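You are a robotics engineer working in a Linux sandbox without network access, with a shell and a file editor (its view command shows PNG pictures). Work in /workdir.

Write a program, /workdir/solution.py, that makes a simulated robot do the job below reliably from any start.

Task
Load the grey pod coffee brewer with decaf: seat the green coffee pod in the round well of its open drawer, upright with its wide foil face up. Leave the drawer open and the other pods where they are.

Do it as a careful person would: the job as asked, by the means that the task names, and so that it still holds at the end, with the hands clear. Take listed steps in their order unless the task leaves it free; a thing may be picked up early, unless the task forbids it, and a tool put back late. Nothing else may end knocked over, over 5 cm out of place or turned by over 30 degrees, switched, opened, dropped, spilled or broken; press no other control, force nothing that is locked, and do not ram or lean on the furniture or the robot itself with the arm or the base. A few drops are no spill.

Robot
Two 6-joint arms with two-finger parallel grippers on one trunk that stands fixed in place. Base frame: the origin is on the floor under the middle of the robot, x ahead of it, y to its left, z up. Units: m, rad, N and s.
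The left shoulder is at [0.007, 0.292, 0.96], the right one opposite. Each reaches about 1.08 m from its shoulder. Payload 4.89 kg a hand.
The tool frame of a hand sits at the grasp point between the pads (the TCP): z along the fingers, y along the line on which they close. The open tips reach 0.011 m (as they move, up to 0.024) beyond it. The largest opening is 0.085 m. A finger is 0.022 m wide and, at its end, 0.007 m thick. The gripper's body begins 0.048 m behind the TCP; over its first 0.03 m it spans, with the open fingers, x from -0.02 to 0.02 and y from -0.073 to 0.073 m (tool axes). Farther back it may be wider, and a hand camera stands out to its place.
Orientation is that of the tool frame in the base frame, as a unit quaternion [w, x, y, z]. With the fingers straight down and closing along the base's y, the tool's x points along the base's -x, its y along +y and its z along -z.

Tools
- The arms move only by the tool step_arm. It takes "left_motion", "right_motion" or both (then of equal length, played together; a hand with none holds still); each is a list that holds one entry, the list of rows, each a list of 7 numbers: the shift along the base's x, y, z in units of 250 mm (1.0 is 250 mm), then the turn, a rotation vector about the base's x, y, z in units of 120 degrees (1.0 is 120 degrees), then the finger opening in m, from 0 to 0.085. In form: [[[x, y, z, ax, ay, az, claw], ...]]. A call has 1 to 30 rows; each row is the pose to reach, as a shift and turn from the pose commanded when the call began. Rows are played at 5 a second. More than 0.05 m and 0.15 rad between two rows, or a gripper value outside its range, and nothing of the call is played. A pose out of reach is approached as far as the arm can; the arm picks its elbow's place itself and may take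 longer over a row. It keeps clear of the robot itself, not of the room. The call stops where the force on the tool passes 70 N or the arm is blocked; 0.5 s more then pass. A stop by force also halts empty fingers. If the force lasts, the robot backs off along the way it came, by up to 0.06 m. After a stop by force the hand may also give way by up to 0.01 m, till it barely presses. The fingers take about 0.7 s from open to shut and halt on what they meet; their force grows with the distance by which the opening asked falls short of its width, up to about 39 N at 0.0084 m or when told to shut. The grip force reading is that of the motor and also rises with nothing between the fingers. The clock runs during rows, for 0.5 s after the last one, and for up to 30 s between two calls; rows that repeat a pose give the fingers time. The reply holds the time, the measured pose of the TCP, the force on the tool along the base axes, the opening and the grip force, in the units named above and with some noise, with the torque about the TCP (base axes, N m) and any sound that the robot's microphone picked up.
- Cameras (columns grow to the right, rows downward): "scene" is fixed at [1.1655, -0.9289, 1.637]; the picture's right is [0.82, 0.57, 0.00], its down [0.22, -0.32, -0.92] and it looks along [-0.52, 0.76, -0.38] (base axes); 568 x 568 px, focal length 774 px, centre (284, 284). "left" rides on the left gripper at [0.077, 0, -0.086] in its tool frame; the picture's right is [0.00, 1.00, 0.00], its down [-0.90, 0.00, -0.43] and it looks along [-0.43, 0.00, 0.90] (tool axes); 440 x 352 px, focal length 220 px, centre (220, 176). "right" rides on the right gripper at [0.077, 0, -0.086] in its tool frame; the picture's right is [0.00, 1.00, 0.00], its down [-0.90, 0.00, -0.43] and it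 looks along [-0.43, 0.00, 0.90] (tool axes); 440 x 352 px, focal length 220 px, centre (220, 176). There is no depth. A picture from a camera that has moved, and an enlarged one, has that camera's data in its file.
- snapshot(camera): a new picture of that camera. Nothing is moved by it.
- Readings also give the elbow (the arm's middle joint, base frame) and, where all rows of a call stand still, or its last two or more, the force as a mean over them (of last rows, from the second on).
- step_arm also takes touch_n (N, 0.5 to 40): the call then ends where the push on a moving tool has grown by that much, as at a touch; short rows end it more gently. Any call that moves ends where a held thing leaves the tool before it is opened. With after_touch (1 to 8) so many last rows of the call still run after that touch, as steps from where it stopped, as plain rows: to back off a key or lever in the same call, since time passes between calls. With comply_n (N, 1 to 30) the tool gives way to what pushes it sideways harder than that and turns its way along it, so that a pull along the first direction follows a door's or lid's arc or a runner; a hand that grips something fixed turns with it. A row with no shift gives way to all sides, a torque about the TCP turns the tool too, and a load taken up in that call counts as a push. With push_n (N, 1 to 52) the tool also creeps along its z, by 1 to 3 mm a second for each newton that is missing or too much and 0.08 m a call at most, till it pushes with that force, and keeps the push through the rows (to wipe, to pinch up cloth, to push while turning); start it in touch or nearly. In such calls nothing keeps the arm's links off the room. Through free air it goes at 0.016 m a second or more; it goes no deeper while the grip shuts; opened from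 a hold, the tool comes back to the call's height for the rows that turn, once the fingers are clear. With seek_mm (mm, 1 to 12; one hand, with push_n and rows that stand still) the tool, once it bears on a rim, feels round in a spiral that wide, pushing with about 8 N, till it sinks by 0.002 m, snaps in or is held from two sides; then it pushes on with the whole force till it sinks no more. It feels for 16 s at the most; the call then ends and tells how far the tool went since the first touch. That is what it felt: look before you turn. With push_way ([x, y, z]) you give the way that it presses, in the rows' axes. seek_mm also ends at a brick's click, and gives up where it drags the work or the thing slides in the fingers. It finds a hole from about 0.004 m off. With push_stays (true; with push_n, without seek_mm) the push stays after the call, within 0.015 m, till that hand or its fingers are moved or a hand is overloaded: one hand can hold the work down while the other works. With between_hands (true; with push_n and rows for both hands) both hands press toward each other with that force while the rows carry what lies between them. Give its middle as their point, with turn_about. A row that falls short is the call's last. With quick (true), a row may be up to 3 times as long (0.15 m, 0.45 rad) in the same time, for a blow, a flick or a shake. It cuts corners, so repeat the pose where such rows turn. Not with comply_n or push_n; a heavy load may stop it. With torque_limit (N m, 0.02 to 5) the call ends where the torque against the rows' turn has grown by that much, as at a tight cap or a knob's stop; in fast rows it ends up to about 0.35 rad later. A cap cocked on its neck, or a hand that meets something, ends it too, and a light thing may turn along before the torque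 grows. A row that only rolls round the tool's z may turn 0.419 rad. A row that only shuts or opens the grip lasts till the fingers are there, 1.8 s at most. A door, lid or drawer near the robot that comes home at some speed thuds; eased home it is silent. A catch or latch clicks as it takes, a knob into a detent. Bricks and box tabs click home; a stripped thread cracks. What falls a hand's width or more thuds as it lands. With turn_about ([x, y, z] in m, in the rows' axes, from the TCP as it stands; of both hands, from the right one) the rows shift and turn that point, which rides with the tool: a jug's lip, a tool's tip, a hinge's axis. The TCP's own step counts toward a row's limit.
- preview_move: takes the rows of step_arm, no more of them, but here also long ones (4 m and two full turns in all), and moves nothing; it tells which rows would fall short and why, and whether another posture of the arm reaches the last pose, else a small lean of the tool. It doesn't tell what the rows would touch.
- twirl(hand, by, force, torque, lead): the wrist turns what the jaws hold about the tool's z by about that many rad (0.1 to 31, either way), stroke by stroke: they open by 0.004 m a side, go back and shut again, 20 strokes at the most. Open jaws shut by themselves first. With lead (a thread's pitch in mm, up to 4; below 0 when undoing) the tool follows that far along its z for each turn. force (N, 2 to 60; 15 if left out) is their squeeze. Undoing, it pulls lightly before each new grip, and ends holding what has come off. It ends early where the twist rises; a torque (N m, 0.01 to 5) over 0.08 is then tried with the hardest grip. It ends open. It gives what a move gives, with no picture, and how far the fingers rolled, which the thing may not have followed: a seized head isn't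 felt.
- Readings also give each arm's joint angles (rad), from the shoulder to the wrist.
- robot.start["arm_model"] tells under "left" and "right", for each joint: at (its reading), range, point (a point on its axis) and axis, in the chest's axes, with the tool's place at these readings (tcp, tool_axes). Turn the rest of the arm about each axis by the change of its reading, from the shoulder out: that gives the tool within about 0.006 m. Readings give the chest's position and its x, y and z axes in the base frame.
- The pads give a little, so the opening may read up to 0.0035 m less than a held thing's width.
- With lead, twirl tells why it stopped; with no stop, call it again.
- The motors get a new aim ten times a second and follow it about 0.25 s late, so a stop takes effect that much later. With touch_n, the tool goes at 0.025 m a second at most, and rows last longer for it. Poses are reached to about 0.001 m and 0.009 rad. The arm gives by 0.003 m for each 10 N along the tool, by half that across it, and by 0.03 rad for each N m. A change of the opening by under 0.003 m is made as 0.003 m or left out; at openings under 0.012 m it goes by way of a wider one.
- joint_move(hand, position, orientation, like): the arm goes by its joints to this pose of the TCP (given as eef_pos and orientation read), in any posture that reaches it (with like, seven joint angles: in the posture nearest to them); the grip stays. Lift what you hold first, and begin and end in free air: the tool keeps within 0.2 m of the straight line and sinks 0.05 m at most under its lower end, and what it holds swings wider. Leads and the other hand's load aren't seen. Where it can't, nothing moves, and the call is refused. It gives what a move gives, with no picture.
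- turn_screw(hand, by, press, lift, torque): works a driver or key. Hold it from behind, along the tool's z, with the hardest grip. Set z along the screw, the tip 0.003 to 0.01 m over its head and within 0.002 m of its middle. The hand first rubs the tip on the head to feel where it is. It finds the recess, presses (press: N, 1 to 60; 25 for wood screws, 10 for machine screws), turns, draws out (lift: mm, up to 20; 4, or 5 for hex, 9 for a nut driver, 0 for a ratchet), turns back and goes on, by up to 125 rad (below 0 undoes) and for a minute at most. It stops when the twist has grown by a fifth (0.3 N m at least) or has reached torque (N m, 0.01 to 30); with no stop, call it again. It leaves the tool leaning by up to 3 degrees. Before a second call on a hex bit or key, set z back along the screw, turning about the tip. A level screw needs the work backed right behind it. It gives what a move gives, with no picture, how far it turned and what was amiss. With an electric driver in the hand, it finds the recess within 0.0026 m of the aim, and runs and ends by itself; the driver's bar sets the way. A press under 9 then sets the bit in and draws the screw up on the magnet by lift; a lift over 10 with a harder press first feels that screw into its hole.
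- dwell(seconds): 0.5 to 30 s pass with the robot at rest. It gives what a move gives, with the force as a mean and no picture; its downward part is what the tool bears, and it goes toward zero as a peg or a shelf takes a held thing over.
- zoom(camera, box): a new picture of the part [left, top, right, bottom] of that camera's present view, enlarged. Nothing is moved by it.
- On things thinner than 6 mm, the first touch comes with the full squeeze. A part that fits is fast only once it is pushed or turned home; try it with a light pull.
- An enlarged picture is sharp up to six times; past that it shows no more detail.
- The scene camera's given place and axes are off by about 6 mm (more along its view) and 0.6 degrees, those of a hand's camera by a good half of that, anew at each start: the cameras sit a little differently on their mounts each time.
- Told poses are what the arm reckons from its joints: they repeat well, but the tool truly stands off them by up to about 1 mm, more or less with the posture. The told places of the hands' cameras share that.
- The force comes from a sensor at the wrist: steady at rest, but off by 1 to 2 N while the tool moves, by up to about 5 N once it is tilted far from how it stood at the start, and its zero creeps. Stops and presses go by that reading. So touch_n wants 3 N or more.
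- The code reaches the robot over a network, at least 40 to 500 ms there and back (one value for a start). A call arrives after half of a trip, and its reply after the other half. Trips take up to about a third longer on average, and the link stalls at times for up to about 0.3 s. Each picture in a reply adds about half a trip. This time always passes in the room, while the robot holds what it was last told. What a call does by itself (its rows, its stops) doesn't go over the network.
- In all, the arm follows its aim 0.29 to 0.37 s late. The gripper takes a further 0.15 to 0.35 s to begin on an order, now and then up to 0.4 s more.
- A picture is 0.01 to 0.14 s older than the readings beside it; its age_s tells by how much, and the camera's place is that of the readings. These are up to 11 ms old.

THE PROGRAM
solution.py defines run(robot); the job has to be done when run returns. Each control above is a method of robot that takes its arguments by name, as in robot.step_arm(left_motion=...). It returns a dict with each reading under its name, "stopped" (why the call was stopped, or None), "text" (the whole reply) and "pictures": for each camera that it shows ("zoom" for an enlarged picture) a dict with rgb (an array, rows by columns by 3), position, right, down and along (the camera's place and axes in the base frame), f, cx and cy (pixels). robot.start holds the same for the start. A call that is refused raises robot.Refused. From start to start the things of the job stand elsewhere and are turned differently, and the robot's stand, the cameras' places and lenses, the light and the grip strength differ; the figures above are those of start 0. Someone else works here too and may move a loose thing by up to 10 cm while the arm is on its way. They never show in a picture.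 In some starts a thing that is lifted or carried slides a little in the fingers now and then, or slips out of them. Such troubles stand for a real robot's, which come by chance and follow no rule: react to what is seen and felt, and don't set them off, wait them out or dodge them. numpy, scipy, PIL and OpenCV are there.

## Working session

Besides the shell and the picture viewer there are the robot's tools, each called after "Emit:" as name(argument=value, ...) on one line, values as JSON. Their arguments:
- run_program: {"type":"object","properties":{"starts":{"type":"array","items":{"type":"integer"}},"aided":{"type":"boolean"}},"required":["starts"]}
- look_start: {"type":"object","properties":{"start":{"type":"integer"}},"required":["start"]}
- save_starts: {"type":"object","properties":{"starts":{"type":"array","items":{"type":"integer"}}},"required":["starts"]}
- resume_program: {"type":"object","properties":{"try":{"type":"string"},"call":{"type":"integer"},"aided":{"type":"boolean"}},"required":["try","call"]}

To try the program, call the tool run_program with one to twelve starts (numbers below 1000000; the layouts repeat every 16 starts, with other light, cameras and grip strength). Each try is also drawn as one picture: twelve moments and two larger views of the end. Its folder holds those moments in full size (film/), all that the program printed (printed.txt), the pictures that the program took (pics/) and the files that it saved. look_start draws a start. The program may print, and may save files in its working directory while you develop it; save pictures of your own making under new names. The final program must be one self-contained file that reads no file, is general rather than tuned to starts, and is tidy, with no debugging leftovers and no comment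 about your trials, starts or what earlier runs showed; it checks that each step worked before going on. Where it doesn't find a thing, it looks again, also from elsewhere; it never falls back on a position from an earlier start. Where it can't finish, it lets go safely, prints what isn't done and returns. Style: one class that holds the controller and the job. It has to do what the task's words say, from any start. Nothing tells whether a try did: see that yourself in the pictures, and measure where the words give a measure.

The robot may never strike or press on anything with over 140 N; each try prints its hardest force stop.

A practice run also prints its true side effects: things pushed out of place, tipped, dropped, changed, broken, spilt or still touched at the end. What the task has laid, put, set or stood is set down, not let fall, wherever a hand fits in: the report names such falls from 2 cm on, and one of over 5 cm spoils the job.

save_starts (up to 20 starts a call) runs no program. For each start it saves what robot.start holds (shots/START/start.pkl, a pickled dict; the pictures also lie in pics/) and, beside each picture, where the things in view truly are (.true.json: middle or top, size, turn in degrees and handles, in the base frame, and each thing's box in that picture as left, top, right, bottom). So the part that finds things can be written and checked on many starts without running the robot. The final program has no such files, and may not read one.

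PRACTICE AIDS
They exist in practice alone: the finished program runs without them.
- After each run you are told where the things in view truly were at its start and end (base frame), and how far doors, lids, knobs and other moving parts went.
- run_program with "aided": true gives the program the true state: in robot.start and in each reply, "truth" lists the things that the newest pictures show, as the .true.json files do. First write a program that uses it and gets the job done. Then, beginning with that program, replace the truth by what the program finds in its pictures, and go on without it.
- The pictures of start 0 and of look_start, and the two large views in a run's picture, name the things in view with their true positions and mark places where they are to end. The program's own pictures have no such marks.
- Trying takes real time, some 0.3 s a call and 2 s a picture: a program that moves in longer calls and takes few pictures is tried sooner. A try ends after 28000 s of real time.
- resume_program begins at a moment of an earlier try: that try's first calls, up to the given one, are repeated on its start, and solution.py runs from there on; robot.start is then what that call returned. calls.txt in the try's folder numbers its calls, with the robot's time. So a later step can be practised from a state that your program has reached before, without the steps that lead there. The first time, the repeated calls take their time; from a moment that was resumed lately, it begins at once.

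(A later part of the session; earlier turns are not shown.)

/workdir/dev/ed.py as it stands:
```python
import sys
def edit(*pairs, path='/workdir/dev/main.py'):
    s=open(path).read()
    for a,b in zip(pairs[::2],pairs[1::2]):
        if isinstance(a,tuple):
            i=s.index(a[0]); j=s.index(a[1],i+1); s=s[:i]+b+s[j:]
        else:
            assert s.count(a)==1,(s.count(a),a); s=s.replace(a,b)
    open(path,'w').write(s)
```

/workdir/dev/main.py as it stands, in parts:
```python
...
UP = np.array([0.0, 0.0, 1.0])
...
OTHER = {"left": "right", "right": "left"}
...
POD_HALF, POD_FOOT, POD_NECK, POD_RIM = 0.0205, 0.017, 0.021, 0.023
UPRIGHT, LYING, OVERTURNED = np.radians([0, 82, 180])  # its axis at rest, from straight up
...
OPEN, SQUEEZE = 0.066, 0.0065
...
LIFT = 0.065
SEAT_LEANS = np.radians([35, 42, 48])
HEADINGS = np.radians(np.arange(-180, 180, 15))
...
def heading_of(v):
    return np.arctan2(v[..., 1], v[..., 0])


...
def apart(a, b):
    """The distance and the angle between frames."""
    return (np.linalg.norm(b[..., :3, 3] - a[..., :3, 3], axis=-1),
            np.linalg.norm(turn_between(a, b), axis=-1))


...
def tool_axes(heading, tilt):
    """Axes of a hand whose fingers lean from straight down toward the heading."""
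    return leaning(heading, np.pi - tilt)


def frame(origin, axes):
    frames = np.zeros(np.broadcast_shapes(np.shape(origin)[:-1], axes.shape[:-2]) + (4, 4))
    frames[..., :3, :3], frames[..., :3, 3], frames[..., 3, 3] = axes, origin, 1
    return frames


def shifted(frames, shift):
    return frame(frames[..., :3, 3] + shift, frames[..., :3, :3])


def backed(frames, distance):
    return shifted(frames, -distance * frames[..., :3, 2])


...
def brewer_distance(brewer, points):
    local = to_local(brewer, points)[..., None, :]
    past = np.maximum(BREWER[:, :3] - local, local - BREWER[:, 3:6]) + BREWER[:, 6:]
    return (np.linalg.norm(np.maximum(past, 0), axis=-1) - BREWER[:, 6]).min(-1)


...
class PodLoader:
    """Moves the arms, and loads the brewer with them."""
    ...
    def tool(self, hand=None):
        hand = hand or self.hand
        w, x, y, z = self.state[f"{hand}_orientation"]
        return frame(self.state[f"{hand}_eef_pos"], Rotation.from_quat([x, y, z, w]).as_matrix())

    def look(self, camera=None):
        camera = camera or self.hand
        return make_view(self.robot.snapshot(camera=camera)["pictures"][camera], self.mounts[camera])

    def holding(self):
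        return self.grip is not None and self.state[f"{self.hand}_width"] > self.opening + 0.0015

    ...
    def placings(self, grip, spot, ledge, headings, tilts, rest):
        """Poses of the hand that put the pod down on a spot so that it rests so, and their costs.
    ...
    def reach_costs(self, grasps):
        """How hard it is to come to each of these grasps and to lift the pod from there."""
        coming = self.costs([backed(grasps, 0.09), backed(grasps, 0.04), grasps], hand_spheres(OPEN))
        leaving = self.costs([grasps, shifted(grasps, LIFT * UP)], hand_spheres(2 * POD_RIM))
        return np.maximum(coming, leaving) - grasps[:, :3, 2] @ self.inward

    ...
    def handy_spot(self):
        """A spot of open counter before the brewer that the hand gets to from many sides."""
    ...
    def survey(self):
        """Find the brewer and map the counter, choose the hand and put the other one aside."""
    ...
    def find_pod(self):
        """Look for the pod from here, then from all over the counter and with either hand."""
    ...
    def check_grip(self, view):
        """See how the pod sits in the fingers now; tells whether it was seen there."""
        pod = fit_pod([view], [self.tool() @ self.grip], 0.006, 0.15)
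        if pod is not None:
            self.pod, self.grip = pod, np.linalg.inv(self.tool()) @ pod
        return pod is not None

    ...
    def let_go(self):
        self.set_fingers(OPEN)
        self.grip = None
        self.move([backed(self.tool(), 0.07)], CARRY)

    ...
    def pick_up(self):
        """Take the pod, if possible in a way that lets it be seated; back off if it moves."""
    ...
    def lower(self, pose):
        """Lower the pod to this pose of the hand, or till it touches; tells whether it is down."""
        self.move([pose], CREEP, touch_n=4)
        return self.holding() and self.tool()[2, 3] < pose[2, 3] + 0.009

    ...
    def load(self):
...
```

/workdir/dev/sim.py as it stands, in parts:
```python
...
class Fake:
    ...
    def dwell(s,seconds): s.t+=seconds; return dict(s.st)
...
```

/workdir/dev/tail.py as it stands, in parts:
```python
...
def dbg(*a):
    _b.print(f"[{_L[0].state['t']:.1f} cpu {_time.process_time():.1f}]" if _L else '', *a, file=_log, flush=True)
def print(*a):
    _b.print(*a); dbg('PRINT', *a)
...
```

Emit:
run_program(starts=[27,16,35,37,38,40,41,42,44,45,46,47], aided=true)

```text
start 27: the program ran to its end; ended at 421 s after 312 calls; force stops 0; side effects: none; picture: runs/015_start27/film.png
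truly, at the start (base frame, m): coffee pod middle [0.371, -0.438, 0.94], turned -122.0 degrees; pod drawer middle [0.616, 0.108, 1.194], slid to 0.085 (shut 0.0, open 0.085); wine glass middle [0.715, -0.01, 1.373], turned 180.0 degrees; wine glass middle [0.722, 0.1, 1.373], turned 180.0 degrees; large cup button middle [0.674, 0.203, 1.203], slid to -0.0 (shut 0.0, open 0.004); wine glass middle [0.725, -0.12, 1.373], turned 180.0 degrees; small cup button middle [0.706, 0.217, 1.203], slid to -0.0 (shut 0.0, open 0.004); stoneware mug middle [0.76, 0.046, 1.546], turned -30.0 degrees; drinking glass middle [0.725, -0.075, 1.56], turned 180.0 degrees; drinking glass middle [0.715, -0.19, 1.56], turned 180.0 degrees; wine glass middle [0.82, 0.1, 1.373], turned 180.0 degrees
truly, at the end (base frame, m): coffee pod middle [0.441, 0.086, 0.94], turned 73.0 degrees
truly, parts that move: pod drawer slides from 0 (shut) to 85 (open) mm: 85 at the start, 85 to 85 on the way, 85 at the end; large cup button slides from 0 (shut) to 4 (open) mm: -0 at the start, -0 to -0 on the way, -0 at the end; small cup button slides from 0 (shut) to 4 (open) mm: -0 at the start, -0 to -0 on the way, -0 at the end; top cutlery drawer slides from 0 (shut) to 420 (open) mm: 0 at the start, 0 to 0 on the way, 0 at the end; coffee drawer slides from 0 (shut) to 420 (open) mm: 0 at the start, 0 to 0 on the way, 0 at the end
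The pod slipped out of the fingers.
The pod slipped out of the fingers.
The pod slipped out of the fingers.
The pod slipped out of the fingers.
The pod slipped out of the fingers.
The pod slipped out of the fingers.
The pod slipped out of the fingers.
The pod slipped out of the fingers.
The hand found no way to the pod.
The pod slipped out of the fingers.
The pod slipped out of the fingers.
The green pod is not seated: it did not get into the well.

start 16: the program ran to its end; ended at 71 s after 54 calls; force stops 0; side effects: none; picture: runs/015_start16/film.png
truly, at the start (base frame, m): coffee pod middle [0.768, -0.154, 0.94], turned 147.0 degrees; pod seat top [0.72, 0.178, 1.182], turned -21.0 degrees; large cup button middle [0.686, 0.267, 1.203], slid to -0.0 (shut 0.0, open 0.004); pod drawer middle [0.713, 0.159, 1.194], slid to 0.085 (shut 0.0, open 0.085); small cup button middle [0.699, 0.3, 1.203], slid to -0.0 (shut 0.0, open 0.004); wine glass middle [0.793, 0.228, 1.373], turned -135.0 degrees; stoneware mug middle [0.728, 0.351, 1.546], turned -35.0 degrees
truly, at the end (base frame, m): coffee pod middle [0.719, 0.177, 1.202], turned -155.0 degrees; pod seat top [0.72, 0.178, 1.182], turned -21.0 degrees
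truly, parts that move: large cup button slides from 0 (shut) to 4 (open) mm: -0 at the start, -0 to -0 on the way, -0 at the end; pod drawer slides from 0 (shut) to 85 (open) mm: 85 at the start, 85 to 85 on the way, 85 at the end; small cup button slides from 0 (shut) to 4 (open) mm: -0 at the start, -0 to -0 on the way, -0 at the end; coffee drawer slides from 0 (shut) to 420 (open) mm: 0 at the start, 0 to 0 on the way, 0 at the end
The pod is not where it was.
The green pod stands in the well, foil up.

start 35: the program ran to its end; ended at 54 s after 39 calls; force stops 0; side effects: none; picture: runs/015_start35/film.png
truly, at the start (base frame, m): coffee pod middle [0.674, -0.094, 0.94], turned -155.0 degrees; pod seat top [0.685, 0.116, 1.182], turned -66.0 degrees; pod drawer middle [0.666, 0.108, 1.194], slid to 0.085 (shut 0.0, open 0.085); wine glass middle [0.775, -0.12, 1.373], turned 180.0 degrees; wine glass middle [0.772, 0.1, 1.373], turned 180.0 degrees; wine glass middle [0.765, -0.01, 1.373], turned 180.0 degrees; large cup button middle [0.724, 0.203, 1.203], slid to -0.0 (shut 0.0, open 0.004)
truly, at the end (base frame, m): coffee pod middle [0.686, 0.118, 1.202], turned -132.0 degrees; pod seat top [0.685, 0.116, 1.182], turned -66.0 degrees
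truly, parts that move: pod drawer slides from 0 (shut) to 85 (open) mm: 85 at the start, 84.9 to 85 on the way, 85 at the end; large cup button slides from 0 (shut) to 4 (open) mm: -0 at the start, -0 to -0 on the way, -0 at the end; small cup button slides from 0 (shut) to 4 (open) mm: -0 at the start, -0 to -0 on the way, -0 at the end
The green pod stands in the well, foil up.

start 37: the program ran to its end; ended at 74 s after 51 calls; force stops 0; side effects: none; picture: runs/015_start37/film.png
truly, at the start (base frame, m): coffee pod middle [0.396, -0.115, 0.94], turned -72.0 degrees; pod seat top [0.685, 0.116, 1.182], turned -66.0 degrees; pod drawer middle [0.666, 0.108, 1.194], slid to 0.085 (shut 0.0, open 0.085); large cup button middle [0.724, 0.203, 1.203], slid to -0.0 (shut 0.0, open 0.004); wine glass middle [0.775, -0.12, 1.373], turned 180.0 degrees; wine glass middle [0.772, 0.1, 1.373], turned 180.0 degrees; wine glass middle [0.765, -0.01, 1.373], turned 180.0 degrees; small cup button middle [0.756, 0.217, 1.203], slid to -0.0 (shut 0.0, open 0.004)
truly, at the end (base frame, m): coffee pod middle [0.687, 0.116, 1.202], turned -50.0 degrees; pod seat top [0.685, 0.116, 1.182], turned -66.0 degrees
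truly, parts that move: pod drawer slides from 0 (shut) to 85 (open) mm: 85 at the start, 85 to 85 on the way, 85 at the end; large cup button slides from 0 (shut) to 4 (open) mm: -0 at the start, -0 to -0 on the way, -0 at the end; small cup button slides from 0 (shut) to 4 (open) mm: -0 at the start, -0 to -0 on the way, -0 at the end; coffee drawer slides from 0 (shut) to 420 (open) mm: 0 at the start, 0 to 0 on the way, 0 at the end
The pod is not where it was.
The green pod stands in the well, foil up.

start 38: the program ran to its end; ended at 104 s after 89 calls; force stops 0; side effects: none; picture: runs/015_start38/film.png
truly, at the start (base frame, m): coffee pod middle [0.539, -0.146, 0.94], turned -131.0 degrees; pod drawer middle [0.616, 0.108, 1.194], slid to 0.085 (shut 0.0, open 0.085); wine glass middle [0.725, -0.12, 1.373], turned 180.0 degrees; large cup button middle [0.674, 0.203, 1.203], slid to -0.0 (shut 0.0, open 0.004); wine glass middle [0.722, 0.1, 1.373], turned 180.0 degrees; wine glass middle [0.715, -0.01, 1.373], turned 180.0 degrees; small cup button middle [0.706, 0.217, 1.203], slid to -0.0 (shut 0.0, open 0.004); drinking glass middle [0.715, -0.19, 1.56], turned 180.0 degrees; drinking glass middle [0.725, -0.075, 1.56], turned 180.0 degrees; stoneware mug middle [0.76, 0.046, 1.546], turned -30.0 degrees; stoneware mug middle [0.763, 0.233, 1.546], turned -80.0 degrees
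truly, at the end (base frame, m): coffee pod middle [0.637, 0.114, 1.202], turned -142.0 degrees; pod seat top [0.635, 0.116, 1.182], turned -66.0 degrees
truly, parts that move: pod drawer slides from 0 (shut) to 85 (open) mm: 85 at the start, 84.9 to 85 on the way, 85 at the end; large cup button slides from 0 (shut) to 4 (open) mm: -0 at the start, -0 to -0 on the way, -0 at the end; small cup button slides from 0 (shut) to 4 (open) mm: -0 at the start, -0 to -0 on the way, -0 at the end; coffee drawer slides from 0 (shut) to 420 (open) mm: 0 at the start, 0 to 0 on the way, 0 at the end
The pod is not where it was.
The pod slipped out of the fingers.
The green pod stands in the well, foil up.

start 40: the program ran to its end; ended at 59 s after 44 calls; force stops 0; side effects: none; picture: runs/015_start40/film.png
truly, at the start (base frame, m): coffee pod middle [0.705, -0.187, 0.94], turned 157.0 degrees; pod seat top [0.72, 0.178, 1.182], turned -21.0 degrees; large cup button middle [0.686, 0.267, 1.203], slid to -0.0 (shut 0.0, open 0.004); pod drawer middle [0.713, 0.159, 1.194], slid to 0.085 (shut 0.0, open 0.085); small cup button middle [0.699, 0.3, 1.203], slid to -0.0 (shut 0.0, open 0.004); wine glass middle [0.793, 0.228, 1.373], turned -135.0 degrees
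truly, at the end (base frame, m): coffee pod middle [0.719, 0.176, 1.202], turned -93.0 degrees; pod seat top [0.72, 0.178, 1.182], turned -21.0 degrees
truly, parts that move: large cup button slides from 0 (shut) to 4 (open) mm: -0 at the start, -0 to -0 on the way, -0 at the end; pod drawer slides from 0 (shut) to 85 (open) mm: 85 at the start, 85 to 85 on the way, 85 at the end; small cup button slides from 0 (shut) to 4 (open) mm: -0 at the start, -0 to -0 on the way, -0 at the end; coffee drawer slides from 0 (shut) to 420 (open) mm: 0 at the start, 0 to 0 on the way, 0 at the end
The green pod stands in the well, foil up.

start 41: the program ran to its end; ended at 54 s after 39 calls; force stops 0; side effects: none; picture: runs/015_start41/film.png
truly, at the start (base frame, m): coffee pod middle [0.35, -0.15, 0.94], turned 118.0 degrees; pod drawer middle [0.666, 0.058, 1.194], slid to 0.085 (shut 0.0, open 0.085); large cup button middle [0.724, 0.153, 1.203], slid to -0.0 (shut 0.0, open 0.004); wine glass middle [0.772, 0.05, 1.373], turned 180.0 degrees; wine glass middle [0.765, -0.06, 1.373], turned 180.0 degrees; small cup button middle [0.756, 0.167, 1.203], slid to -0.0 (shut 0.0, open 0.004)
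truly, at the end (base frame, m): coffee pod middle [0.689, 0.067, 1.202], turned -171.0 degrees
truly, parts that move: pod drawer slides from 0 (shut) to 85 (open) mm: 85 at the start, 85 to 85 on the way, 85 at the end; large cup button slides from 0 (shut) to 4 (open) mm: -0 at the start, -0 to -0 on the way, -0 at the end; small cup button slides from 0 (shut) to 4 (open) mm: -0 at the start, -0 to -0 on the way, -0 at the end; coffee drawer slides from 0 (shut) to 420 (open) mm: 0 at the start, 0 to 0 on the way, 0 at the end
The green pod stands in the well, foil up.

start 42: the program ran to its end; ended at 252 s after 142 calls; force stops 0; side effects: none; picture: runs/015_start42/film.png
truly, at the start (base frame, m): coffee pod middle [0.544, -0.238, 0.94], turned -167.0 degrees; pod seat top [0.635, 0.066, 1.182], turned -66.0 degrees; pod drawer middle [0.616, 0.058, 1.194], slid to 0.085 (shut 0.0, open 0.085); wine glass middle [0.722, 0.05, 1.373], turned 180.0 degrees; large cup button middle [0.674, 0.153, 1.203], slid to -0.0 (shut 0.0, open 0.004); wine glass middle [0.715, -0.06, 1.373], turned 180.0 degrees; wine glass middle [0.725, -0.17, 1.373], turned 180.0 degrees; small cup button middle [0.706, 0.167, 1.203], slid to -0.0 (shut 0.0, open 0.004); stoneware mug middle [0.76, -0.004, 1.546], turned -30.0 degrees; stoneware mug middle [0.763, 0.183, 1.546], turned -80.0 degrees; drinking glass middle [0.715, -0.24, 1.56], turned 180.0 degrees; drinking glass middle [0.725, -0.125, 1.56], turned 180.0 degrees
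truly, at the end (base frame, m): coffee pod middle [0.637, 0.068, 1.202], turned 113.0 degrees
truly, parts that move: pod drawer slides from 0 (shut) to 85 (open) mm: 85 at the start, 85 to 85 on the way, 85 at the end; large cup button slides from 0 (shut) to 4 (open) mm: -0 at the start, -0 to -0 on the way, -0 at the end; small cup button slides from 0 (shut) to 4 (open) mm: -0 at the start, -0 to -0 on the way, -0 at the end; coffee drawer slides from 0 (shut) to 420 (open) mm: 0 at the start, 0 to 0 on the way, 0 at the end
The pod slipped out of the fingers.
The pod slipped out of the fingers.
The green pod stands in the well, foil up.

start 44: the program ran to its end; ended at 49 s after 39 calls; force stops 0; side effects: none; picture: runs/015_start44/film.png
truly, at the start (base frame, m): coffee pod middle [0.595, -0.111, 0.94], turned 86.0 degrees; pod seat top [0.685, 0.066, 1.182], turned -66.0 degrees; pod drawer middle [0.666, 0.058, 1.194], slid to 0.085 (shut 0.0, open 0.085); large cup button middle [0.724, 0.153, 1.203], slid to -0.0 (shut 0.0, open 0.004); wine glass middle [0.772, 0.05, 1.373], turned 180.0 degrees; wine glass middle [0.765, -0.06, 1.373], turned 180.0 degrees; wine glass middle [0.775, -0.17, 1.373], turned 180.0 degrees; small cup button middle [0.756, 0.167, 1.203], slid to -0.0 (shut 0.0, open 0.004)
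truly, at the end (base frame, m): coffee pod middle [0.686, 0.067, 1.202], turned 108.0 degrees; pod seat top [0.685, 0.066, 1.182], turned -66.0 degrees
truly, parts that move: pod drawer slides from 0 (shut) to 85 (open) mm: 85 at the start, 85 to 85 on the way, 85 at the end; large cup button slides from 0 (shut) to 4 (open) mm: -0 at the start, -0 to -0 on the way, -0 at the end; small cup button slides from 0 (shut) to 4 (open) mm: -0 at the start, -0 to -0 on the way, -0 at the end
The green pod stands in the well, foil up.

start 45: the program ran to its end; ended at 80 s after 55 calls; force stops 0; side effects: none; picture: runs/015_start45/film.png
truly, at the start (base frame, m): coffee pod middle [0.626, -0.122, 0.94], turned -113.0 degrees; pod drawer middle [0.616, 0.108, 1.194], slid to 0.085 (shut 0.0, open 0.085); large cup button middle [0.674, 0.203, 1.203], slid to -0.0 (shut 0.0, open 0.004); wine glass middle [0.722, 0.1, 1.373], turned 180.0 degrees; wine glass middle [0.725, -0.12, 1.373], turned 180.0 degrees; wine glass middle [0.715, -0.01, 1.373], turned 180.0 degrees; small cup button middle [0.706, 0.217, 1.203], slid to -0.0 (shut 0.0, open 0.004); drinking glass middle [0.715, -0.19, 1.56], turned 180.0 degrees; drinking glass middle [0.725, -0.075, 1.56], turned 180.0 degrees; stoneware mug middle [0.76, 0.046, 1.546], turned -30.0 degrees; stoneware mug middle [0.763, 0.233, 1.546], turned -80.0 degrees
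truly, at the end (base frame, m): coffee pod middle [0.636, 0.116, 1.202], turned -83.0 degrees
truly, parts that move: pod drawer slides from 0 (shut) to 85 (open) mm: 85 at the start, 85 to 85 on the way, 85 at the end; large cup button slides from 0 (shut) to 4 (open) mm: -0 at the start, -0 to -0 on the way, -0 at the end; small cup button slides from 0 (shut) to 4 (open) mm: -0 at the start, -0 to -0 on the way, -0 at the end; coffee drawer slides from 0 (shut) to 420 (open) mm: 0 at the start, 0 to 0 on the way, 0 at the end
The pod is not where it was.
The green pod stands in the well, foil up.

start 46: the program ran to its end; ended at 56 s after 39 calls; force stops 0; side effects: none; picture: runs/015_start46/film.png
truly, at the start (base frame, m): coffee pod middle [0.482, 0.024, 0.94], turned 14.0 degrees; pod seat top [0.685, 0.066, 1.182], turned -66.0 degrees; pod drawer middle [0.666, 0.058, 1.194], slid to 0.085 (shut 0.0, open 0.085); wine glass middle [0.765, -0.06, 1.373], turned 180.0 degrees; large cup button middle [0.724, 0.153, 1.203], slid to -0.0 (shut 0.0, open 0.004)
truly, at the end (base frame, m): coffee pod middle [0.685, 0.066, 1.202], turned 37.0 degrees; pod seat top [0.685, 0.066, 1.182], turned -66.0 degrees
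truly, parts that move: pod drawer slides from 0 (shut) to 85 (open) mm: 85 at the start, 85 to 85 on the way, 85 at the end; large cup button slides from 0 (shut) to 4 (open) mm: -0 at the start, -0 to -0 on the way, -0 at the end; small cup button slides from 0 (shut) to 4 (open) mm: -0 at the start, -0 to -0 on the way, -0 at the end
The green pod stands in the well, foil up.

start 47: the program ran to its end; ended at 78 s after 53 calls; force stops 0; side effects: none; picture: runs/015_start47/film.png
truly, at the start (base frame, m): coffee pod middle [0.331, -0.101, 0.94], turned 141.0 degrees; pod drawer middle [0.616, 0.158, 1.194], slid to 0.085 (shut 0.0, open 0.085); wine glass middle [0.725, -0.07, 1.373], turned 180.0 degrees; wine glass middle [0.722, 0.15, 1.373], turned 180.0 degrees; large cup button middle [0.674, 0.253, 1.203], slid to -0.0 (shut 0.0, open 0.004); wine glass middle [0.715, 0.04, 1.373], turned 180.0 degrees; small cup button middle [0.706, 0.267, 1.203], slid to -0.0 (shut 0.0, open 0.004)
truly, at the end (base frame, m): coffee pod middle [0.636, 0.168, 1.202], turned -136.0 degrees; pod drawer middle [0.616, 0.158, 1.194], slid to 0.085 (shut 0.0, open 0.085); large cup button middle [0.674, 0.253, 1.203], slid to -0.0 (shut 0.0, open 0.004)
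truly, parts that move: pod drawer slides from 0 (shut) to 85 (open) mm: 85 at the start, 85 to 85 on the way, 85 at the end; large cup button slides from 0 (shut) to 4 (open) mm: -0 at the start, -0 to -0 on the way, -0 at the end; small cup button slides from 0 (shut) to 4 (open) mm: -0 at the start, -0 to -0 on the way, -0 at the end; coffee drawer slides from 0 (shut) to 420 (open) mm: 0 at the start, 0 to 0 on the way, 0 at the end
The pod is not where it was.
The green pod stands in the well, foil up.
```

```bash
cd /workdir && python3 dev/lg.py 15 | sed -e 's/seat_pod seat_pod/SS/g' -e 's/\] */]/g'; for d in runs/015_*; do s=${d##*start}; python3 - <<EOF
import pickle,numpy as np
f,i=pickle.load(open('$d/map.pkl','rb')); pickle.dump((f,np.arctan2(i[1],i[0])),open('dev/map$((s%16)).pkl','wb'))
EOF
done
```

```text
start16 [70.8 cpu 7.5 low0.65 brewer 0.55 [0.72  0.177 1.185]68.2 pod[ 0.768 -0.154 0.941]1/0.77 miss0.0 The pod is not where it was. pod[ 0.712 -0.101 0.942]2/0.8 seat_pod miss0.47 pod[0.719 0.177 1.203]3/0.71
start27 [421.1 cpu 58.8 low0.56 brewer 0.48 [0.635 0.118 1.178]23.6 brewer 0.52 [0.635 0.116 1.18 ]23.7 pod[ 0.371 -0.44 0.938]1/0.77 seat_pod SLIP@1.022 pod[ 0.356 -0.39 0.938]84/0.6 SLIP@1.015 pod[ 0.416 -0.348 0.938]83/0.62 SS put_aside SLIP@1.077 pod[ 0.503 -0.21 0.94 ]81/0.62 SS put_aside SLIP@1.112 pod[ 0.533 -0.261 0.938]83/0.66 SS put_aside pod[ 0.437 -0.237 0.939]84/0.65 SLIP@1.012 pod[ 0.585 -0.193 0.939]84/0.68 SS put_aside SLIP@1.037 pod[ 0.528 -0.176 0.94 ]178/0.71 SS put_aside pod[ 0.469 -0.029 0.939]81/0.76 SLIP@1.012 pod[0.391 0.059 0.939]178/0.66 SS put_aside pod[0.451 0.093 0.937]76/0.57 SS put_aside SLIP@1.03 pod[0.349 0.202 0.939]178/0.66 !right hand out of reach, approached as far as the arm can: row 4 (row 4: the arm would meet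 the othe The hand found no way to the pod. pod[0.35 0.201 0.939]178/0.6 SS put_aside pod[0.431 0.088 0.937]78/0.58 SLIP@1.013 pod[0.425 0.112 0.939]80/0.64 SS put_aside SLIP@1.049 pod[0.422 0.058 0.939]83/0.68 SS put_aside The green pod is not seated: it did not get into the well.
start35 [53.5 cpu 5.1 low0.67 brewer 0.59 [0.681 0.116 1.182]23.3 pod[ 0.675 -0.094 0.94 ]2/0.79 seat_pod miss0.49 pod[0.687 0.118 1.202]1/0.68
start37 [74.2 cpu 8.2 low0.68 brewer 0.55 [0.688 0.117 1.181]23.6 pod[ 0.397 -0.115 0.94 ]1/0.84 miss0.0 The pod is not where it was. pod[ 0.413 -0.06 0.94 ]1/0.81 seat_pod miss0.48 pod[0.688 0.117 1.202]3/0.73
start38 [103.9 cpu 13.4 low0.53 brewer 0.6 [0.635 0.116 1.182]23.6 pod[ 0.54 -0.146 0.94 ]1/0.86 The pod is not where it was. pod[ 0.559 -0.228 0.94 ]1/0.86 seat_pod SLIP@1.097 pod[ 0.372 -0.156 0.939]84/0.69 SS put_aside pod[ 0.448 -0.008 0.94 ]1/0.87 seat_pod pod[0.639 0.114 1.202]3/0.74
start40 [58.9 cpu 6.0 low0.63 brewer 0.56 [0.715 0.176 1.183]67.8 pod[ 0.705 -0.188 0.942]1/0.75 seat_pod miss0.0 pod[0.719 0.177 1.204]3/0.75
start41 [54.2 cpu 5.6 low0.71 brewer 0.58 [0.684 0.066 1.182]23.6 pod[ 0.35 -0.15 0.939]2/0.73 seat_pod miss0.49 pod[0.69 0.068 1.201]2/0.68
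start42 [252.1 cpu 23.6 low0.52 brewer 0.65 [0.636 0.067 1.183]23.7 pod[ 0.545 -0.238 0.94 ]2/0.81 seat_pod SLIP@1.165 pod[ 0.387 -0.053 0.941]179/0.68 noroute SS put_aside pod[0.446 0.042 0.94 ]81/0.7 SLIP@1.013 pod[0.399 0.156 0.94 ]179/0.69 SS put_aside pod[0.432 0.034 0.939]77/0.58 SS put_aside pod[0.442 0.036 0.941]1/0.81 seat_pod miss0.47 pod[0.638 0.068 1.203]4/0.72
start44 [49.4 cpu 6.1 low0.67 brewer 0.55 [0.688 0.068 1.18 ]23.7 pod[ 0.594 -0.111 0.941]2/0.74 seat_pod miss0.47 pod[0.687 0.067 1.202]4/0.7
start45 [79.7 cpu 8.6 low0.65 brewer 0.48 [0.635 0.115 1.178]23.5 brewer 0.52 [0.635 0.115 1.181]23.5 pod[ 0.627 -0.122 0.94 ]2/0.83 miss0.35 The pod is not where it was. pod[ 0.652 -0.063 0.939]2/0.79 seat_pod miss0.46 pod[0.638 0.117 1.201]3/0.74
start46 [55.9 cpu 6.1 low0.51 brewer 0.56 [0.685 0.066 1.18 ]23.5 pod[0.483 0.023 0.94 ]1/0.79 seat_pod pod[0.687 0.066 1.201]3/0.69
start47 [78.3 cpu 8.3 low0.52 brewer 0.41 [0.63  0.166 1.182]18.1 brewer 0.64 [0.633 0.166 1.182]23.7 pod[ 0.33 -0.102 0.941]1/0.81 The pod is not where it was. pod[ 0.302 -0.016 0.941]1/0.78 seat_pod pod[0.636 0.168 1.203]3/0.73
```

```bash
cd /workdir && for s in 27 42 38; do echo == $s; grep -E "step .* w 0.0(3|4)" runs/015_start$s/log.txt | sed -e 's/ cpu [0-9.]*//' -e 's/  */ /g' -e 's/stops so far.*//' -e 's/ q \[[^]]*\]//' -e 's/stopped in row/@/' -e 's/(right hand).*//' -e 's/step //' -e 's/ z:(hd//' -e 's/ pol//' -e 's/) xz//' | cut -c1-100; done
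```

```text
== 27
[30.9] r 2 [ 0.37 -0.438 0.958] -131 145 -0.58 w 0.0437 g 18.7 
[32.4] r 3 [ 0.37 -0.438 1.022] -131 145 -0.58 w 0.043 g 17.1 
[34.6] r 24 [ 0.405 -0.303 1.022] -90 145 -0.57 w 0.0381 g 0.1 @ 7 
[52.5] r 2 [ 0.351 -0.411 0.95 ] 78 163 0.29 w 0.043 g 18.3 
[54.0] r 3 [ 0.351 -0.411 1.015] 76 163 0.28 w 0.0371 g 0.0 @ 3 
[73.0] r 2 [ 0.437 -0.338 0.946] -152 148 -0.53 w 0.0441 g 19.0 
[74.5] r 3 [ 0.437 -0.338 1.01 ] -152 148 -0.53 w 0.0441 g 19.0 
[79.1] r 19 [ 0.448 -0.322 1.077] 89 136 0.69 w 0.0385 g 0.0 @ 15 
[98.7] r 2 [ 0.491 -0.228 0.945] 49 148 -0.53 w 0.043 g 18.8 
[100.2] r 3 [ 0.491 -0.228 1.011] 48 148 -0.53 w 0.043 g 18.3 
[102.9] r 20 [ 0.487 -0.229 1.112] 47 157 -0.39 w 0.0385 g 0.0 heard: thud @ 5 
[120.7] r 2 [ 0.547 -0.266 0.948] -19 147 -0.54 w 0.0444 g 18.9 
[122.2] r 3 [ 0.547 -0.266 1.013] -19 147 -0.54 w 0.0444 g 19.5 
[127.9] r 18 [ 0.452 -0.254 1.007] -90 144 -0.59 w 0.0444 g 19.2 
[131.4] r 9 [ 0.451 -0.255 0.947] -90 144 -0.59 w 0.0444 g 18.5 @ 9 
[152.3] r 2 [ 0.436 -0.261 0.947] 85 148 0.53 w 0.0437 g 18.3 
[153.8] r 3 [ 0.436 -0.262 1.012] 85 148 0.53 w 0.0374 g 0.2 @ 3 
[172.8] r 2 [ 0.597 -0.202 0.947] -34 132 -0.75 w 0.0448 g 19.5 
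[174.3] r 3 [ 0.597 -0.202 1.012] -34 132 -0.74 w 0.0448 g 19.3 
[178.3] r 13 [ 0.493 -0.096 1.037] -67 132 -0.75 w 0.0385 g 0.0 heard: thud @ 9 
[196.1] r 2 [ 0.528 -0.175 0.949] -26 128 -0.79 w 0.0403 g 19.7 
[197.6] r 3 [ 0.528 -0.176 1.014] -26 128 -0.79 w 0.0403 g 19.4 
[203.3] r 17 [ 0.47 -0.044 1.008] 135 140 0.64 w 0.0403 g 19.3 
[206.8] r 9 [ 0.469 -0.043 0.945] 135 140 0.64 w 0.0403 g 19.1 @ 9 
[226.8] r 2 [ 0.451 -0.005 0.946] -50 133 -0.73 w 0.043 g 18.7 
[228.3] r 3 [ 0.451 -0.005 1.012] -50 133 -0.73 w 0.0385 g 0.2 @ 3 
[256.4] r 2 [0.39 0.059 0.951] 19 135 0.71 w 0.0409 g 24.4 
[257.8] r 3 [0.39 0.058 1.017] 19 135 0.71 w 0.0409 g 23.9 
[263.4] r 18 [0.448 0.075 1.014] 120 124 -0.83 w 0.0409 g 24.1 
[266.6] r 9 [0.447 0.076 0.95 ] 120 124 -0.83 w 0.0409 g 23.8 
[289.3] r 2 [0.439 0.118 0.946] -61 133 -0.73 w 0.043 g 18.2 
[290.7] r 3 [0.439 0.118 1.011] -61 133 -0.73 w 0.043 g 18.6 
[296.2] r 17 [0.445 0.085 1.03 ] 120 145 0.57 w 0.0388 g 0.1 @ 17 
[324.5] r 2 [0.352 0.199 0.951] 123 135 0.71 w 0.0413 g 24.1 
[325.9] r 3 [0.352 0.199 1.016] 124 135 0.71 w 0.0413 g 23.8 
[333.2] r 25 [0.441 0.085 1.014] 119 124 -0.82 w 0.0413 g 24.5 
[334.1] r 1 [0.445 0.079 1.014] 120 124 -0.83 w 0.0413 g 24.0 
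[337.4] r 9 [0.446 0.08 0.949] 120 124 -0.83 w 0.0413 g 24.0 
[359.7] r 2 [0.414 0.114 0.948] -56 140 -0.64 w 0.0441 g 18.4 
[361.1] r 3 [0.414 0.114 1.013] -56 140 -0.64 w 0.0374 g 0.0 @ 3 
[379.1] r 2 [0.406 0.134 0.949] -47 148 -0.53 w 0.0448 g 19.0 
[380.5] r 3 [0.406 0.134 1.015] -47 148 -0.53 w 0.0448 g 18.9 
[383.7] r 17 [0.418 0.117 1.049] -32 173 -0.11 w 0.0385 g 0.0 @ 5 
[402.8] r 2 [0.438 0.039 0.95 ] 129 148 0.53 w 0.0448 g 19.7 
[404.3] r 3 [0.438 0.039 1.014] 129 148 0.53 w 0.0448 g 18.9 
[409.9] r 18 [0.435 0.09 1.027] -45 132 -0.74 w 0.0448 g 20.1 
[413.3] r 9 [0.436 0.091 0.967] -45 132 -0.74 w 0.0448 g 18.9 @ 9 
== 42
[32.4] r 2 [ 0.544 -0.239 0.959] 61 145 -0.57 w 0.0435 g 17.5 
[34.6] r 3 [ 0.544 -0.238 1.024] 61 145 -0.57 w 0.0435 g 17.0 
[38.6] r 8 [0.499 0.008 1.024] 24 145 -0.58 w 0.0429 g 20.9 
[40.5] r 9 [0.499 0.008 1.165] 24 145 -0.58 w 0.0377 g 0.0 heard: thud @ 5 
[64.1] r 2 [ 0.387 -0.052 0.951] -74 135 -0.70 w 0.0412 g 33.8 
[66.3] r 3 [ 0.387 -0.052 1.016] -74 135 -0.70 w 0.0412 g 33.4 
[73.2] r 19 [0.446 0.027 1.006] 120 124 0.83 w 0.0403 g 24.2 
[76.9] r 9 [0.446 0.028 0.942] 120 124 0.83 w 0.0403 g 23.9 
[103.7] r 2 [0.434 0.068 0.948] -65 133 -0.73 w 0.0444 g 20.7 
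[106.1] r 3 [0.434 0.068 1.013] -64 133 -0.73 w 0.0383 g 0.0 @ 3 
[141.0] r 2 [0.395 0.154 0.953] 16 135 0.71 w 0.0412 g 33.5 
[143.2] r 3 [0.396 0.154 1.018] 16 135 0.71 w 0.0412 g 33.7 
[150.3] r 18 [0.45 0.025 1.016] 119 124 -0.83 w 0.0412 g 33.7 
[154.0] r 9 [0.449 0.025 0.951] 120 124 -0.83 w 0.0412 g 33.3 
[182.4] r 2 [0.419 0.06 0.948] -59 133 -0.73 w 0.0432 g 16.5 
[184.6] r 3 [0.418 0.06 1.013] -59 133 -0.73 w 0.0432 g 16.5 
[192.0] r 20 [0.443 0.031 1.03 ] 120 144 0.58 w 0.0432 g 17.2 
[195.7] r 9 [0.443 0.032 0.971] 120 144 0.59 w 0.0432 g 17.1 @ 9 
[220.6] r 2 [0.442 0.036 0.959] -13 145 -0.57 w 0.0444 g 20.7 
[222.8] r 3 [0.442 0.036 1.024] -13 145 -0.57 w 0.0444 g 20.7 
[225.9] r 6 [0.5 0.008 1.024] 23 145 -0.57 w 0.0444 g 20.5 
[229.0] r 9 [0.499 0.008 1.289] 24 145 -0.57 w 0.0444 g 20.8 
[231.4] r 7 [0.638 0.068 1.29 ] 24 145 -0.57 w 0.0444 g 20.5 
[234.2] r 5 [0.637 0.067 1.254] 24 145 -0.57 w 0.0444 g 20.7 
[237.0] r 4 [0.638 0.067 1.23 ] 24 145 -0.57 w 0.0444 g 20.9 
== 38
[32.0] r 2 [ 0.561 -0.228 0.958] -13 145 -0.57 w 0.0444 g 19.1 
[33.4] r 3 [ 0.561 -0.228 1.024] -13 145 -0.57 w 0.0444 g 18.3 
[35.0] r 13 [ 0.505 -0.187 1.097] -9 145 -0.57 w 0.0384 g 0.0 @ 5 
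[52.6] r 2 [ 0.395 -0.166 0.948] 157 148 0.53 w 0.0444 g 19.4 
[54.0] r 3 [ 0.394 -0.167 1.012] 157 148 0.53 w 0.0444 g 19.7 
[58.8] r 15 [ 0.443 -0.005 1.028] -30 132 -0.74 w 0.0444 g 19.3 
[62.2] r 9 [ 0.443 -0.006 0.967] -30 132 -0.74 w 0.0444 g 18.5 @ 9 
[79.8] r 2 [ 0.449 -0.008 0.959] -12 145 -0.57 w 0.0432 g 20.4 
[81.8] r 3 [ 0.449 -0.008 1.024] -12 145 -0.57 w 0.0432 g 21.1 
[84.1] r 6 [0.5 0.057 1.023] 23 146 -0.56 w 0.0428 g 19.0 
[86.8] r 9 [0.5 0.057 1.29 ] 23 146 -0.56 w 0.0428 g 19.3 
[88.6] r 6 [0.637 0.117 1.289] 24 146 -0.56 w 0.0428 g 19.5 
[90.6] r 5 [0.638 0.119 1.254] 24 146 -0.56 w 0.0428 g 19.3 
[92.9] r 4 [0.639 0.119 1.229] 23 146 -0.56 w 0.0428 g 18.9 @ 4 
```

```bash
cd /workdir && cat > dev/slide.py <<'EOF'
import sys,glob,re,numpy as np
for d in sorted(glob.glob('/workdir/runs/'+sys.argv[1])):
    tcp=None; out=[]; held=False
    for l in open(d+'/log.txt'):
        m=re.search(r'^\[([\d.]+).*step . +\d+ \[([^\]]*)\].* w ([\d.]+) g ([\d.]+)',l)
        if m:
            tcp=np.array(m.group(2).split(),float); w=float(m.group(3)); h=w<.05
            if h and not held: out.append('\n  ')
            held=h
            if held: out.append('LOST' if 'left the tool' in l else f'{w*1e3:.1f}')
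        m=re.search(r'fit_pod 1.*TRUE \[([^\]]*)\] tilt (\d+)',l)
        if m and held: p=np.array(m.group(1).split(','),float)-tcp; out.append(f'({np.hypot(*p[:2])*1e3:.0f},{p[2]*1e3:.0f},{m.group(2)}°)')
    print(d.split('/')[-1],*out)
EOF
python3 dev/slide.py '015_start[134]*'; sed -n 1,200p dev/stress.py | head -60
```

```text
015_start16 
   43.9 (1,-19,0°) 43.9 (1,-19,0°) 43.9 43.2 43.2 (1,-21,3°) 43.2 (3,-20,3°) 43.2 (2,-20,0°)
015_start35 
   43.9 (1,-18,0°) 43.9 (1,-18,0°) 43.9 43.9 43.9 (1,-18,0°) 43.9 (1,-18,0°) 43.9 (1,-18,0°)
015_start37 
   43.5 (1,-18,0°) 43.5 (1,-19,0°) 43.5 43.5 43.5 (1,-19,0°) 43.5 (1,-18,1°) 43.5 (1,-19,0°)
015_start38 
   44.4 (3,-17,0°) 44.4 (3,-18,0°) LOST 
   44.4 (27,-8,82°) 44.4 (26,-8,82°) (26,-8,82°) (26,-8,82°) 44.4 44.4 
   43.2 (2,-18,0°) 43.2 (2,-19,0°) 42.8 42.8 42.8 (3,-17,5°) 42.8 (4,-17,5°) 42.8 (4,-17,6°)
015_start40 
   43.6 (2,-19,0°) 43.6 (3,-19,0°) 43.6 43.6 43.6 (3,-19,2°) 43.6 (2,-19,2°) 43.6 (1,-19,1°)
015_start41 
   43.2 (2,-17,0°) 43.2 (1,-17,0°) 43.2 43.2 43.2 (2,-17,0°) 43.2 (2,-17,0°) 43.2 (2,-17,0°)
015_start42 
   43.5 (1,-18,0°) 43.5 (0,-19,0°) 42.9 LOST 
   41.2 (1,-10,180°) 41.2 (1,-10,180°) (1,-11,180°) (1,-11,180°) 40.3 40.3 
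   44.4 (28,-9,82°) LOST 
   41.2 (3,-12,180°) 41.2 (2,-12,180°) (2,-12,180°) (2,-12,180°) 41.2 41.2 
   43.2 (29,-9,82°) 43.2 (29,-9,82°) (29,-9,82°) (29,-9,82°) 43.2 43.2 
   44.4 (2,-18,0°) 44.4 (2,-19,0°) 44.4 44.4 44.4 (2,-19,0°) 44.4 (2,-19,0°) 44.4 (2,-19,0°)
015_start44 
   44.5 (1,-18,0°) 44.5 (1,-18,0°) 44.5 44.5 44.5 (1,-19,1°) 44.5 (1,-19,0°) 44.5 (1,-18,0°)
015_start45 
   43.5 (1,-18,0°) 43.5 (2,-18,0°) 43.5 43.5 43.5 (1,-18,0°) 43.5 (2,-18,0°) 43.5 (1,-18,0°)
015_start46 
   43.7 (2,-17,0°) 43.7 (2,-18,0°) 43.7 43.7 43.7 (1,-18,1°) 43.7 (3,-18,0°) 43.7 (2,-17,1°)
015_start47 
   43.7 (3,-18,0°) 43.7 (3,-18,0°) 43.7 43.7 43.7 (1,-19,0°) 43.7 (3,-19,0°) 43.7 (3,-19,0°)

def run(robot):
    s = PodLoader(robot); s.survey(); out = []
    for k in range(7):
        s.find_pod(); s.pick_up()
        if s.grip is None: continue
        top = s.tool(); G = []; n = 0; g0 = s.grip.copy(); w = s.state[s.hand + '_width']
        while s.holding() and n < 10:
            s.check_grip(s.look())
            G.append(f"{s.state[s.hand + '_grip_force']:.0f}:{(s.grip[0,3]-g0[0,3])*1e3:.0f},{(s.grip[2,3]-g0[2,3])*1e3:.0f},{np.degrees(apart(g0,s.grip)[1]):.0f}")
            s.move([shifted(top, [0, 0.06 * (n % 2 == 0), -0.04 * (n % 4 < 2)])], CARRY); n += 1
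        if s.holding():
            dbg('RES', 'held', w, *G)
            s.move([shifted(top, -0.04 * UP)], CARRY); s.lower(shifted(top, -0.06 * UP)); s.let_go()
        else:
            dbg('RES', 'LOST after', n, w, *G); s.let_go()
```

```bash
cd /workdir && python3 - <<'EOF'
import sys; sys.path.insert(0,'dev')
from ed import edit
edit(
'''        room = np.array([height - floor, brewer_distance(self.brewer, points), overhead, mast]) - radii
''','''        off = points - self.tool(OTHER[self.hand])[:3, 3]
        other = np.linalg.norm(np.minimum(off, [np.inf, np.inf, 0]), axis=-1) - 0.07
        room = np.array([height - floor, brewer_distance(self.brewer, points), overhead, mast, other]) - radii
''',
'''        cost += 40 * np.maximum(0.025 - room, 0).sum(0).mean(0)
''','''        cost += 40 * (np.maximum(0.008 - room[0], 0) + np.maximum(0.025 - room[1:].min(0), 0)).mean(0)
''',
'for _ in range(16):','for _ in range(40):',
)
EOF
cat > dev/stress2.py <<'EOF'

_pg = pod_grasps
def variant(name):
    rim, straight = POD_HALF * UP, np.eye(3)
    def f():
        H, W, C = _pg()
        if name == 'any': return H, W, C
        kinds = {'A': [(rim, l, 0.007, 0.045) for l in (35, 42, 50)], 'B': [(rim, l, 0.004, 0.045) for l in (35, 42, 50)],
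                 'C': [(-0.001 * UP, l, 0.011, 0.0405) for l in (60, 66)]}[name]
        holds = [backed(frame(a, tool_axes(HEADINGS, s * np.radians(l))), b) for a, l, b, w in kinds for s in (1, -1)]
        n = 24 * len(holds)
        return np.concatenate([H] + holds), np.r_[W, np.full(n, kinds[0][3])], np.r_[C + 20, np.full(n, 4.0)]
    globals()['pod_grasps'] = f

def run(robot):
    s = PodLoader(robot); s.survey(); n = 0
    go = s.go; last = [None]
    def go2(goals, costs=(0,)):
        k = go(goals, costs)
        if s.grip is None and len(goals) > 500: last[0] = k
        return k
    s.go = go2
    for k in range(34):
        s.find_pod()
        lying = abs(s.pod[2, 2]) < 0.5
        name = 'ABC'[n % 3] if lying else 'any'
        variant(name); s.pick_up()
        if s.grip is None: continue
        if last[0] >= len(_pg()[0]): n += 1
        else: name = 'other'
        t0 = s.state['t']; w = s.state[s.hand + '_width']
        if s.holding():
            s.check_grip(s.look()); spot = s.handy_spot()
            poses, cost = s.placings(s.grip, spot, s.counter, HEADINGS, np.radians(np.arange(-64, 65, 4)), LYING)
            from_foil = tool_axes(heading_of(-(poses @ s.grip)[:, :3, 2]), SEAT_LEANS[0])
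            cost += np.minimum(s.reach_costs(frame(spot + 2 * POD_HALF * UP, from_foil)), 6) + 0.3 * abs(apart(s.tool(), poses)[1] - 1.0)
            j = s.go(shifted(poses, LIFT * UP), cost)
            if j is not None: s.lower(poses[j])
        dbg('RES', name, 'held' if s.holding() else 'LOST', round(s.state['t'] - t0 + 1.5), w, s.state[s.hand + '_width'])
        if s.holding(): s.let_go()
        else: s.grip, s.opening = None, OPEN; s.state = robot.dwell(seconds=1.0)
EOF
cat dev/main.py dev/tail.py dev/stress2.py > solution.py
```

```text
(no output)
```

Emit:
run_program(starts=[27,42], aided=true)

```text
start 27: the program crashed; ended at 105 s after 80 calls; force stops 0; side effects: pod on the floor; picture: runs/016_start27/film.png
truly, at the start (base frame, m): coffee pod middle [0.371, -0.438, 0.94], turned -122.0 degrees; pod drawer middle [0.616, 0.108, 1.194], slid to 0.085 (shut 0.0, open 0.085); wine glass middle [0.715, -0.01, 1.373], turned 180.0 degrees; wine glass middle [0.722, 0.1, 1.373], turned 180.0 degrees; large cup button middle [0.674, 0.203, 1.203], slid to -0.0 (shut 0.0, open 0.004); wine glass middle [0.725, -0.12, 1.373], turned 180.0 degrees; small cup button middle [0.706, 0.217, 1.203], slid to -0.0 (shut 0.0, open 0.004); stoneware mug middle [0.76, 0.046, 1.546], turned -30.0 degrees; drinking glass middle [0.725, -0.075, 1.56], turned 180.0 degrees; drinking glass middle [0.715, -0.19, 1.56], turned 180.0 degrees; wine glass middle [0.82, 0.1, 1.373], turned 180.0 degrees
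truly, at the end (base frame, m): coffee pod middle [0.056, -1.455, 0.02], turned 41.0 degrees; pod seat top [0.635, 0.116, 1.182], turned -66.0 degrees
truly, parts that move: pod drawer slides from 0 (shut) to 85 (open) mm: 85 at the start, 85 to 85 on the way, 85 at the end; large cup button slides from 0 (shut) to 4 (open) mm: -0 at the start, -0 to -0 on the way, -0 at the end; small cup button slides from 0 (shut) to 4 (open) mm: -0 at the start, -0 to -0 on the way, -0 at the end; top cutlery drawer slides from 0 (shut) to 420 (open) mm: 0 at the start, 0 to 0 on the way, 0 at the end
Traceback (most recent call last):
  File "solution.py", line 988, in run
    s.find_pod()
    ~~~~~~~~~~^^
  File "solution.py", line 962, in w
    dbg(_n, *a, *((s.hand, s.inward, s.counter) if _n == 'find_pod' else ())); return _f(s, *a)
                                                                                      ~~^^^^^^^
  File "solution.py", line 766, in find_pod
    raise RuntimeError("it was not found")
RuntimeError: it was not found

start 42: the program crashed; ended at 697 s after 395 calls; force stops 0; side effects: none; picture: runs/016_start42/film.png
truly, at the start (base frame, m): coffee pod middle [0.544, -0.238, 0.94], turned -167.0 degrees; pod seat top [0.635, 0.066, 1.182], turned -66.0 degrees; pod drawer middle [0.616, 0.058, 1.194], slid to 0.085 (shut 0.0, open 0.085); wine glass middle [0.722, 0.05, 1.373], turned 180.0 degrees; large cup button middle [0.674, 0.153, 1.203], slid to -0.0 (shut 0.0, open 0.004); wine glass middle [0.715, -0.06, 1.373], turned 180.0 degrees; wine glass middle [0.725, -0.17, 1.373], turned 180.0 degrees; small cup button middle [0.706, 0.167, 1.203], slid to -0.0 (shut 0.0, open 0.004); stoneware mug middle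 [0.76, -0.004, 1.546], turned -30.0 degrees; stoneware mug middle [0.763, 0.183, 1.546], turned -80.0 degrees; drinking glass middle [0.715, -0.24, 1.56], turned 180.0 degrees; drinking glass middle [0.725, -0.125, 1.56], turned 180.0 degrees
truly, at the end (base frame, m): pod seat top [0.635, 0.066, 1.182], turned -66.0 degrees
truly, parts that move: pod drawer slides from 0 (shut) to 85 (open) mm: 85 at the start, 85 to 85 on the way, 85 at the end; large cup button slides from 0 (shut) to 4 (open) mm: -0 at the start, -0 to -0 on the way, -0 at the end; small cup button slides from 0 (shut) to 4 (open) mm: -0 at the start, -0 to -0 on the way, -0 at the end; coffee drawer slides from 0 (shut) to 420 (open) mm: 0 at the start, 0 to 0 on the way, 0 at the end
The pod is not where it was.
Traceback (most recent call last):
  File "solution.py", line 988, in run
    s.find_pod()
    ~~~~~~~~~~^^
  File "solution.py", line 962, in w
    dbg(_n, *a, *((s.hand, s.inward, s.counter) if _n == 'find_pod' else ())); return _f(s, *a)
                                                                                      ~~^^^^^^^
  File "solution.py", line 766, in find_pod
    raise RuntimeError("it was not found")
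RuntimeError: it was not found
```

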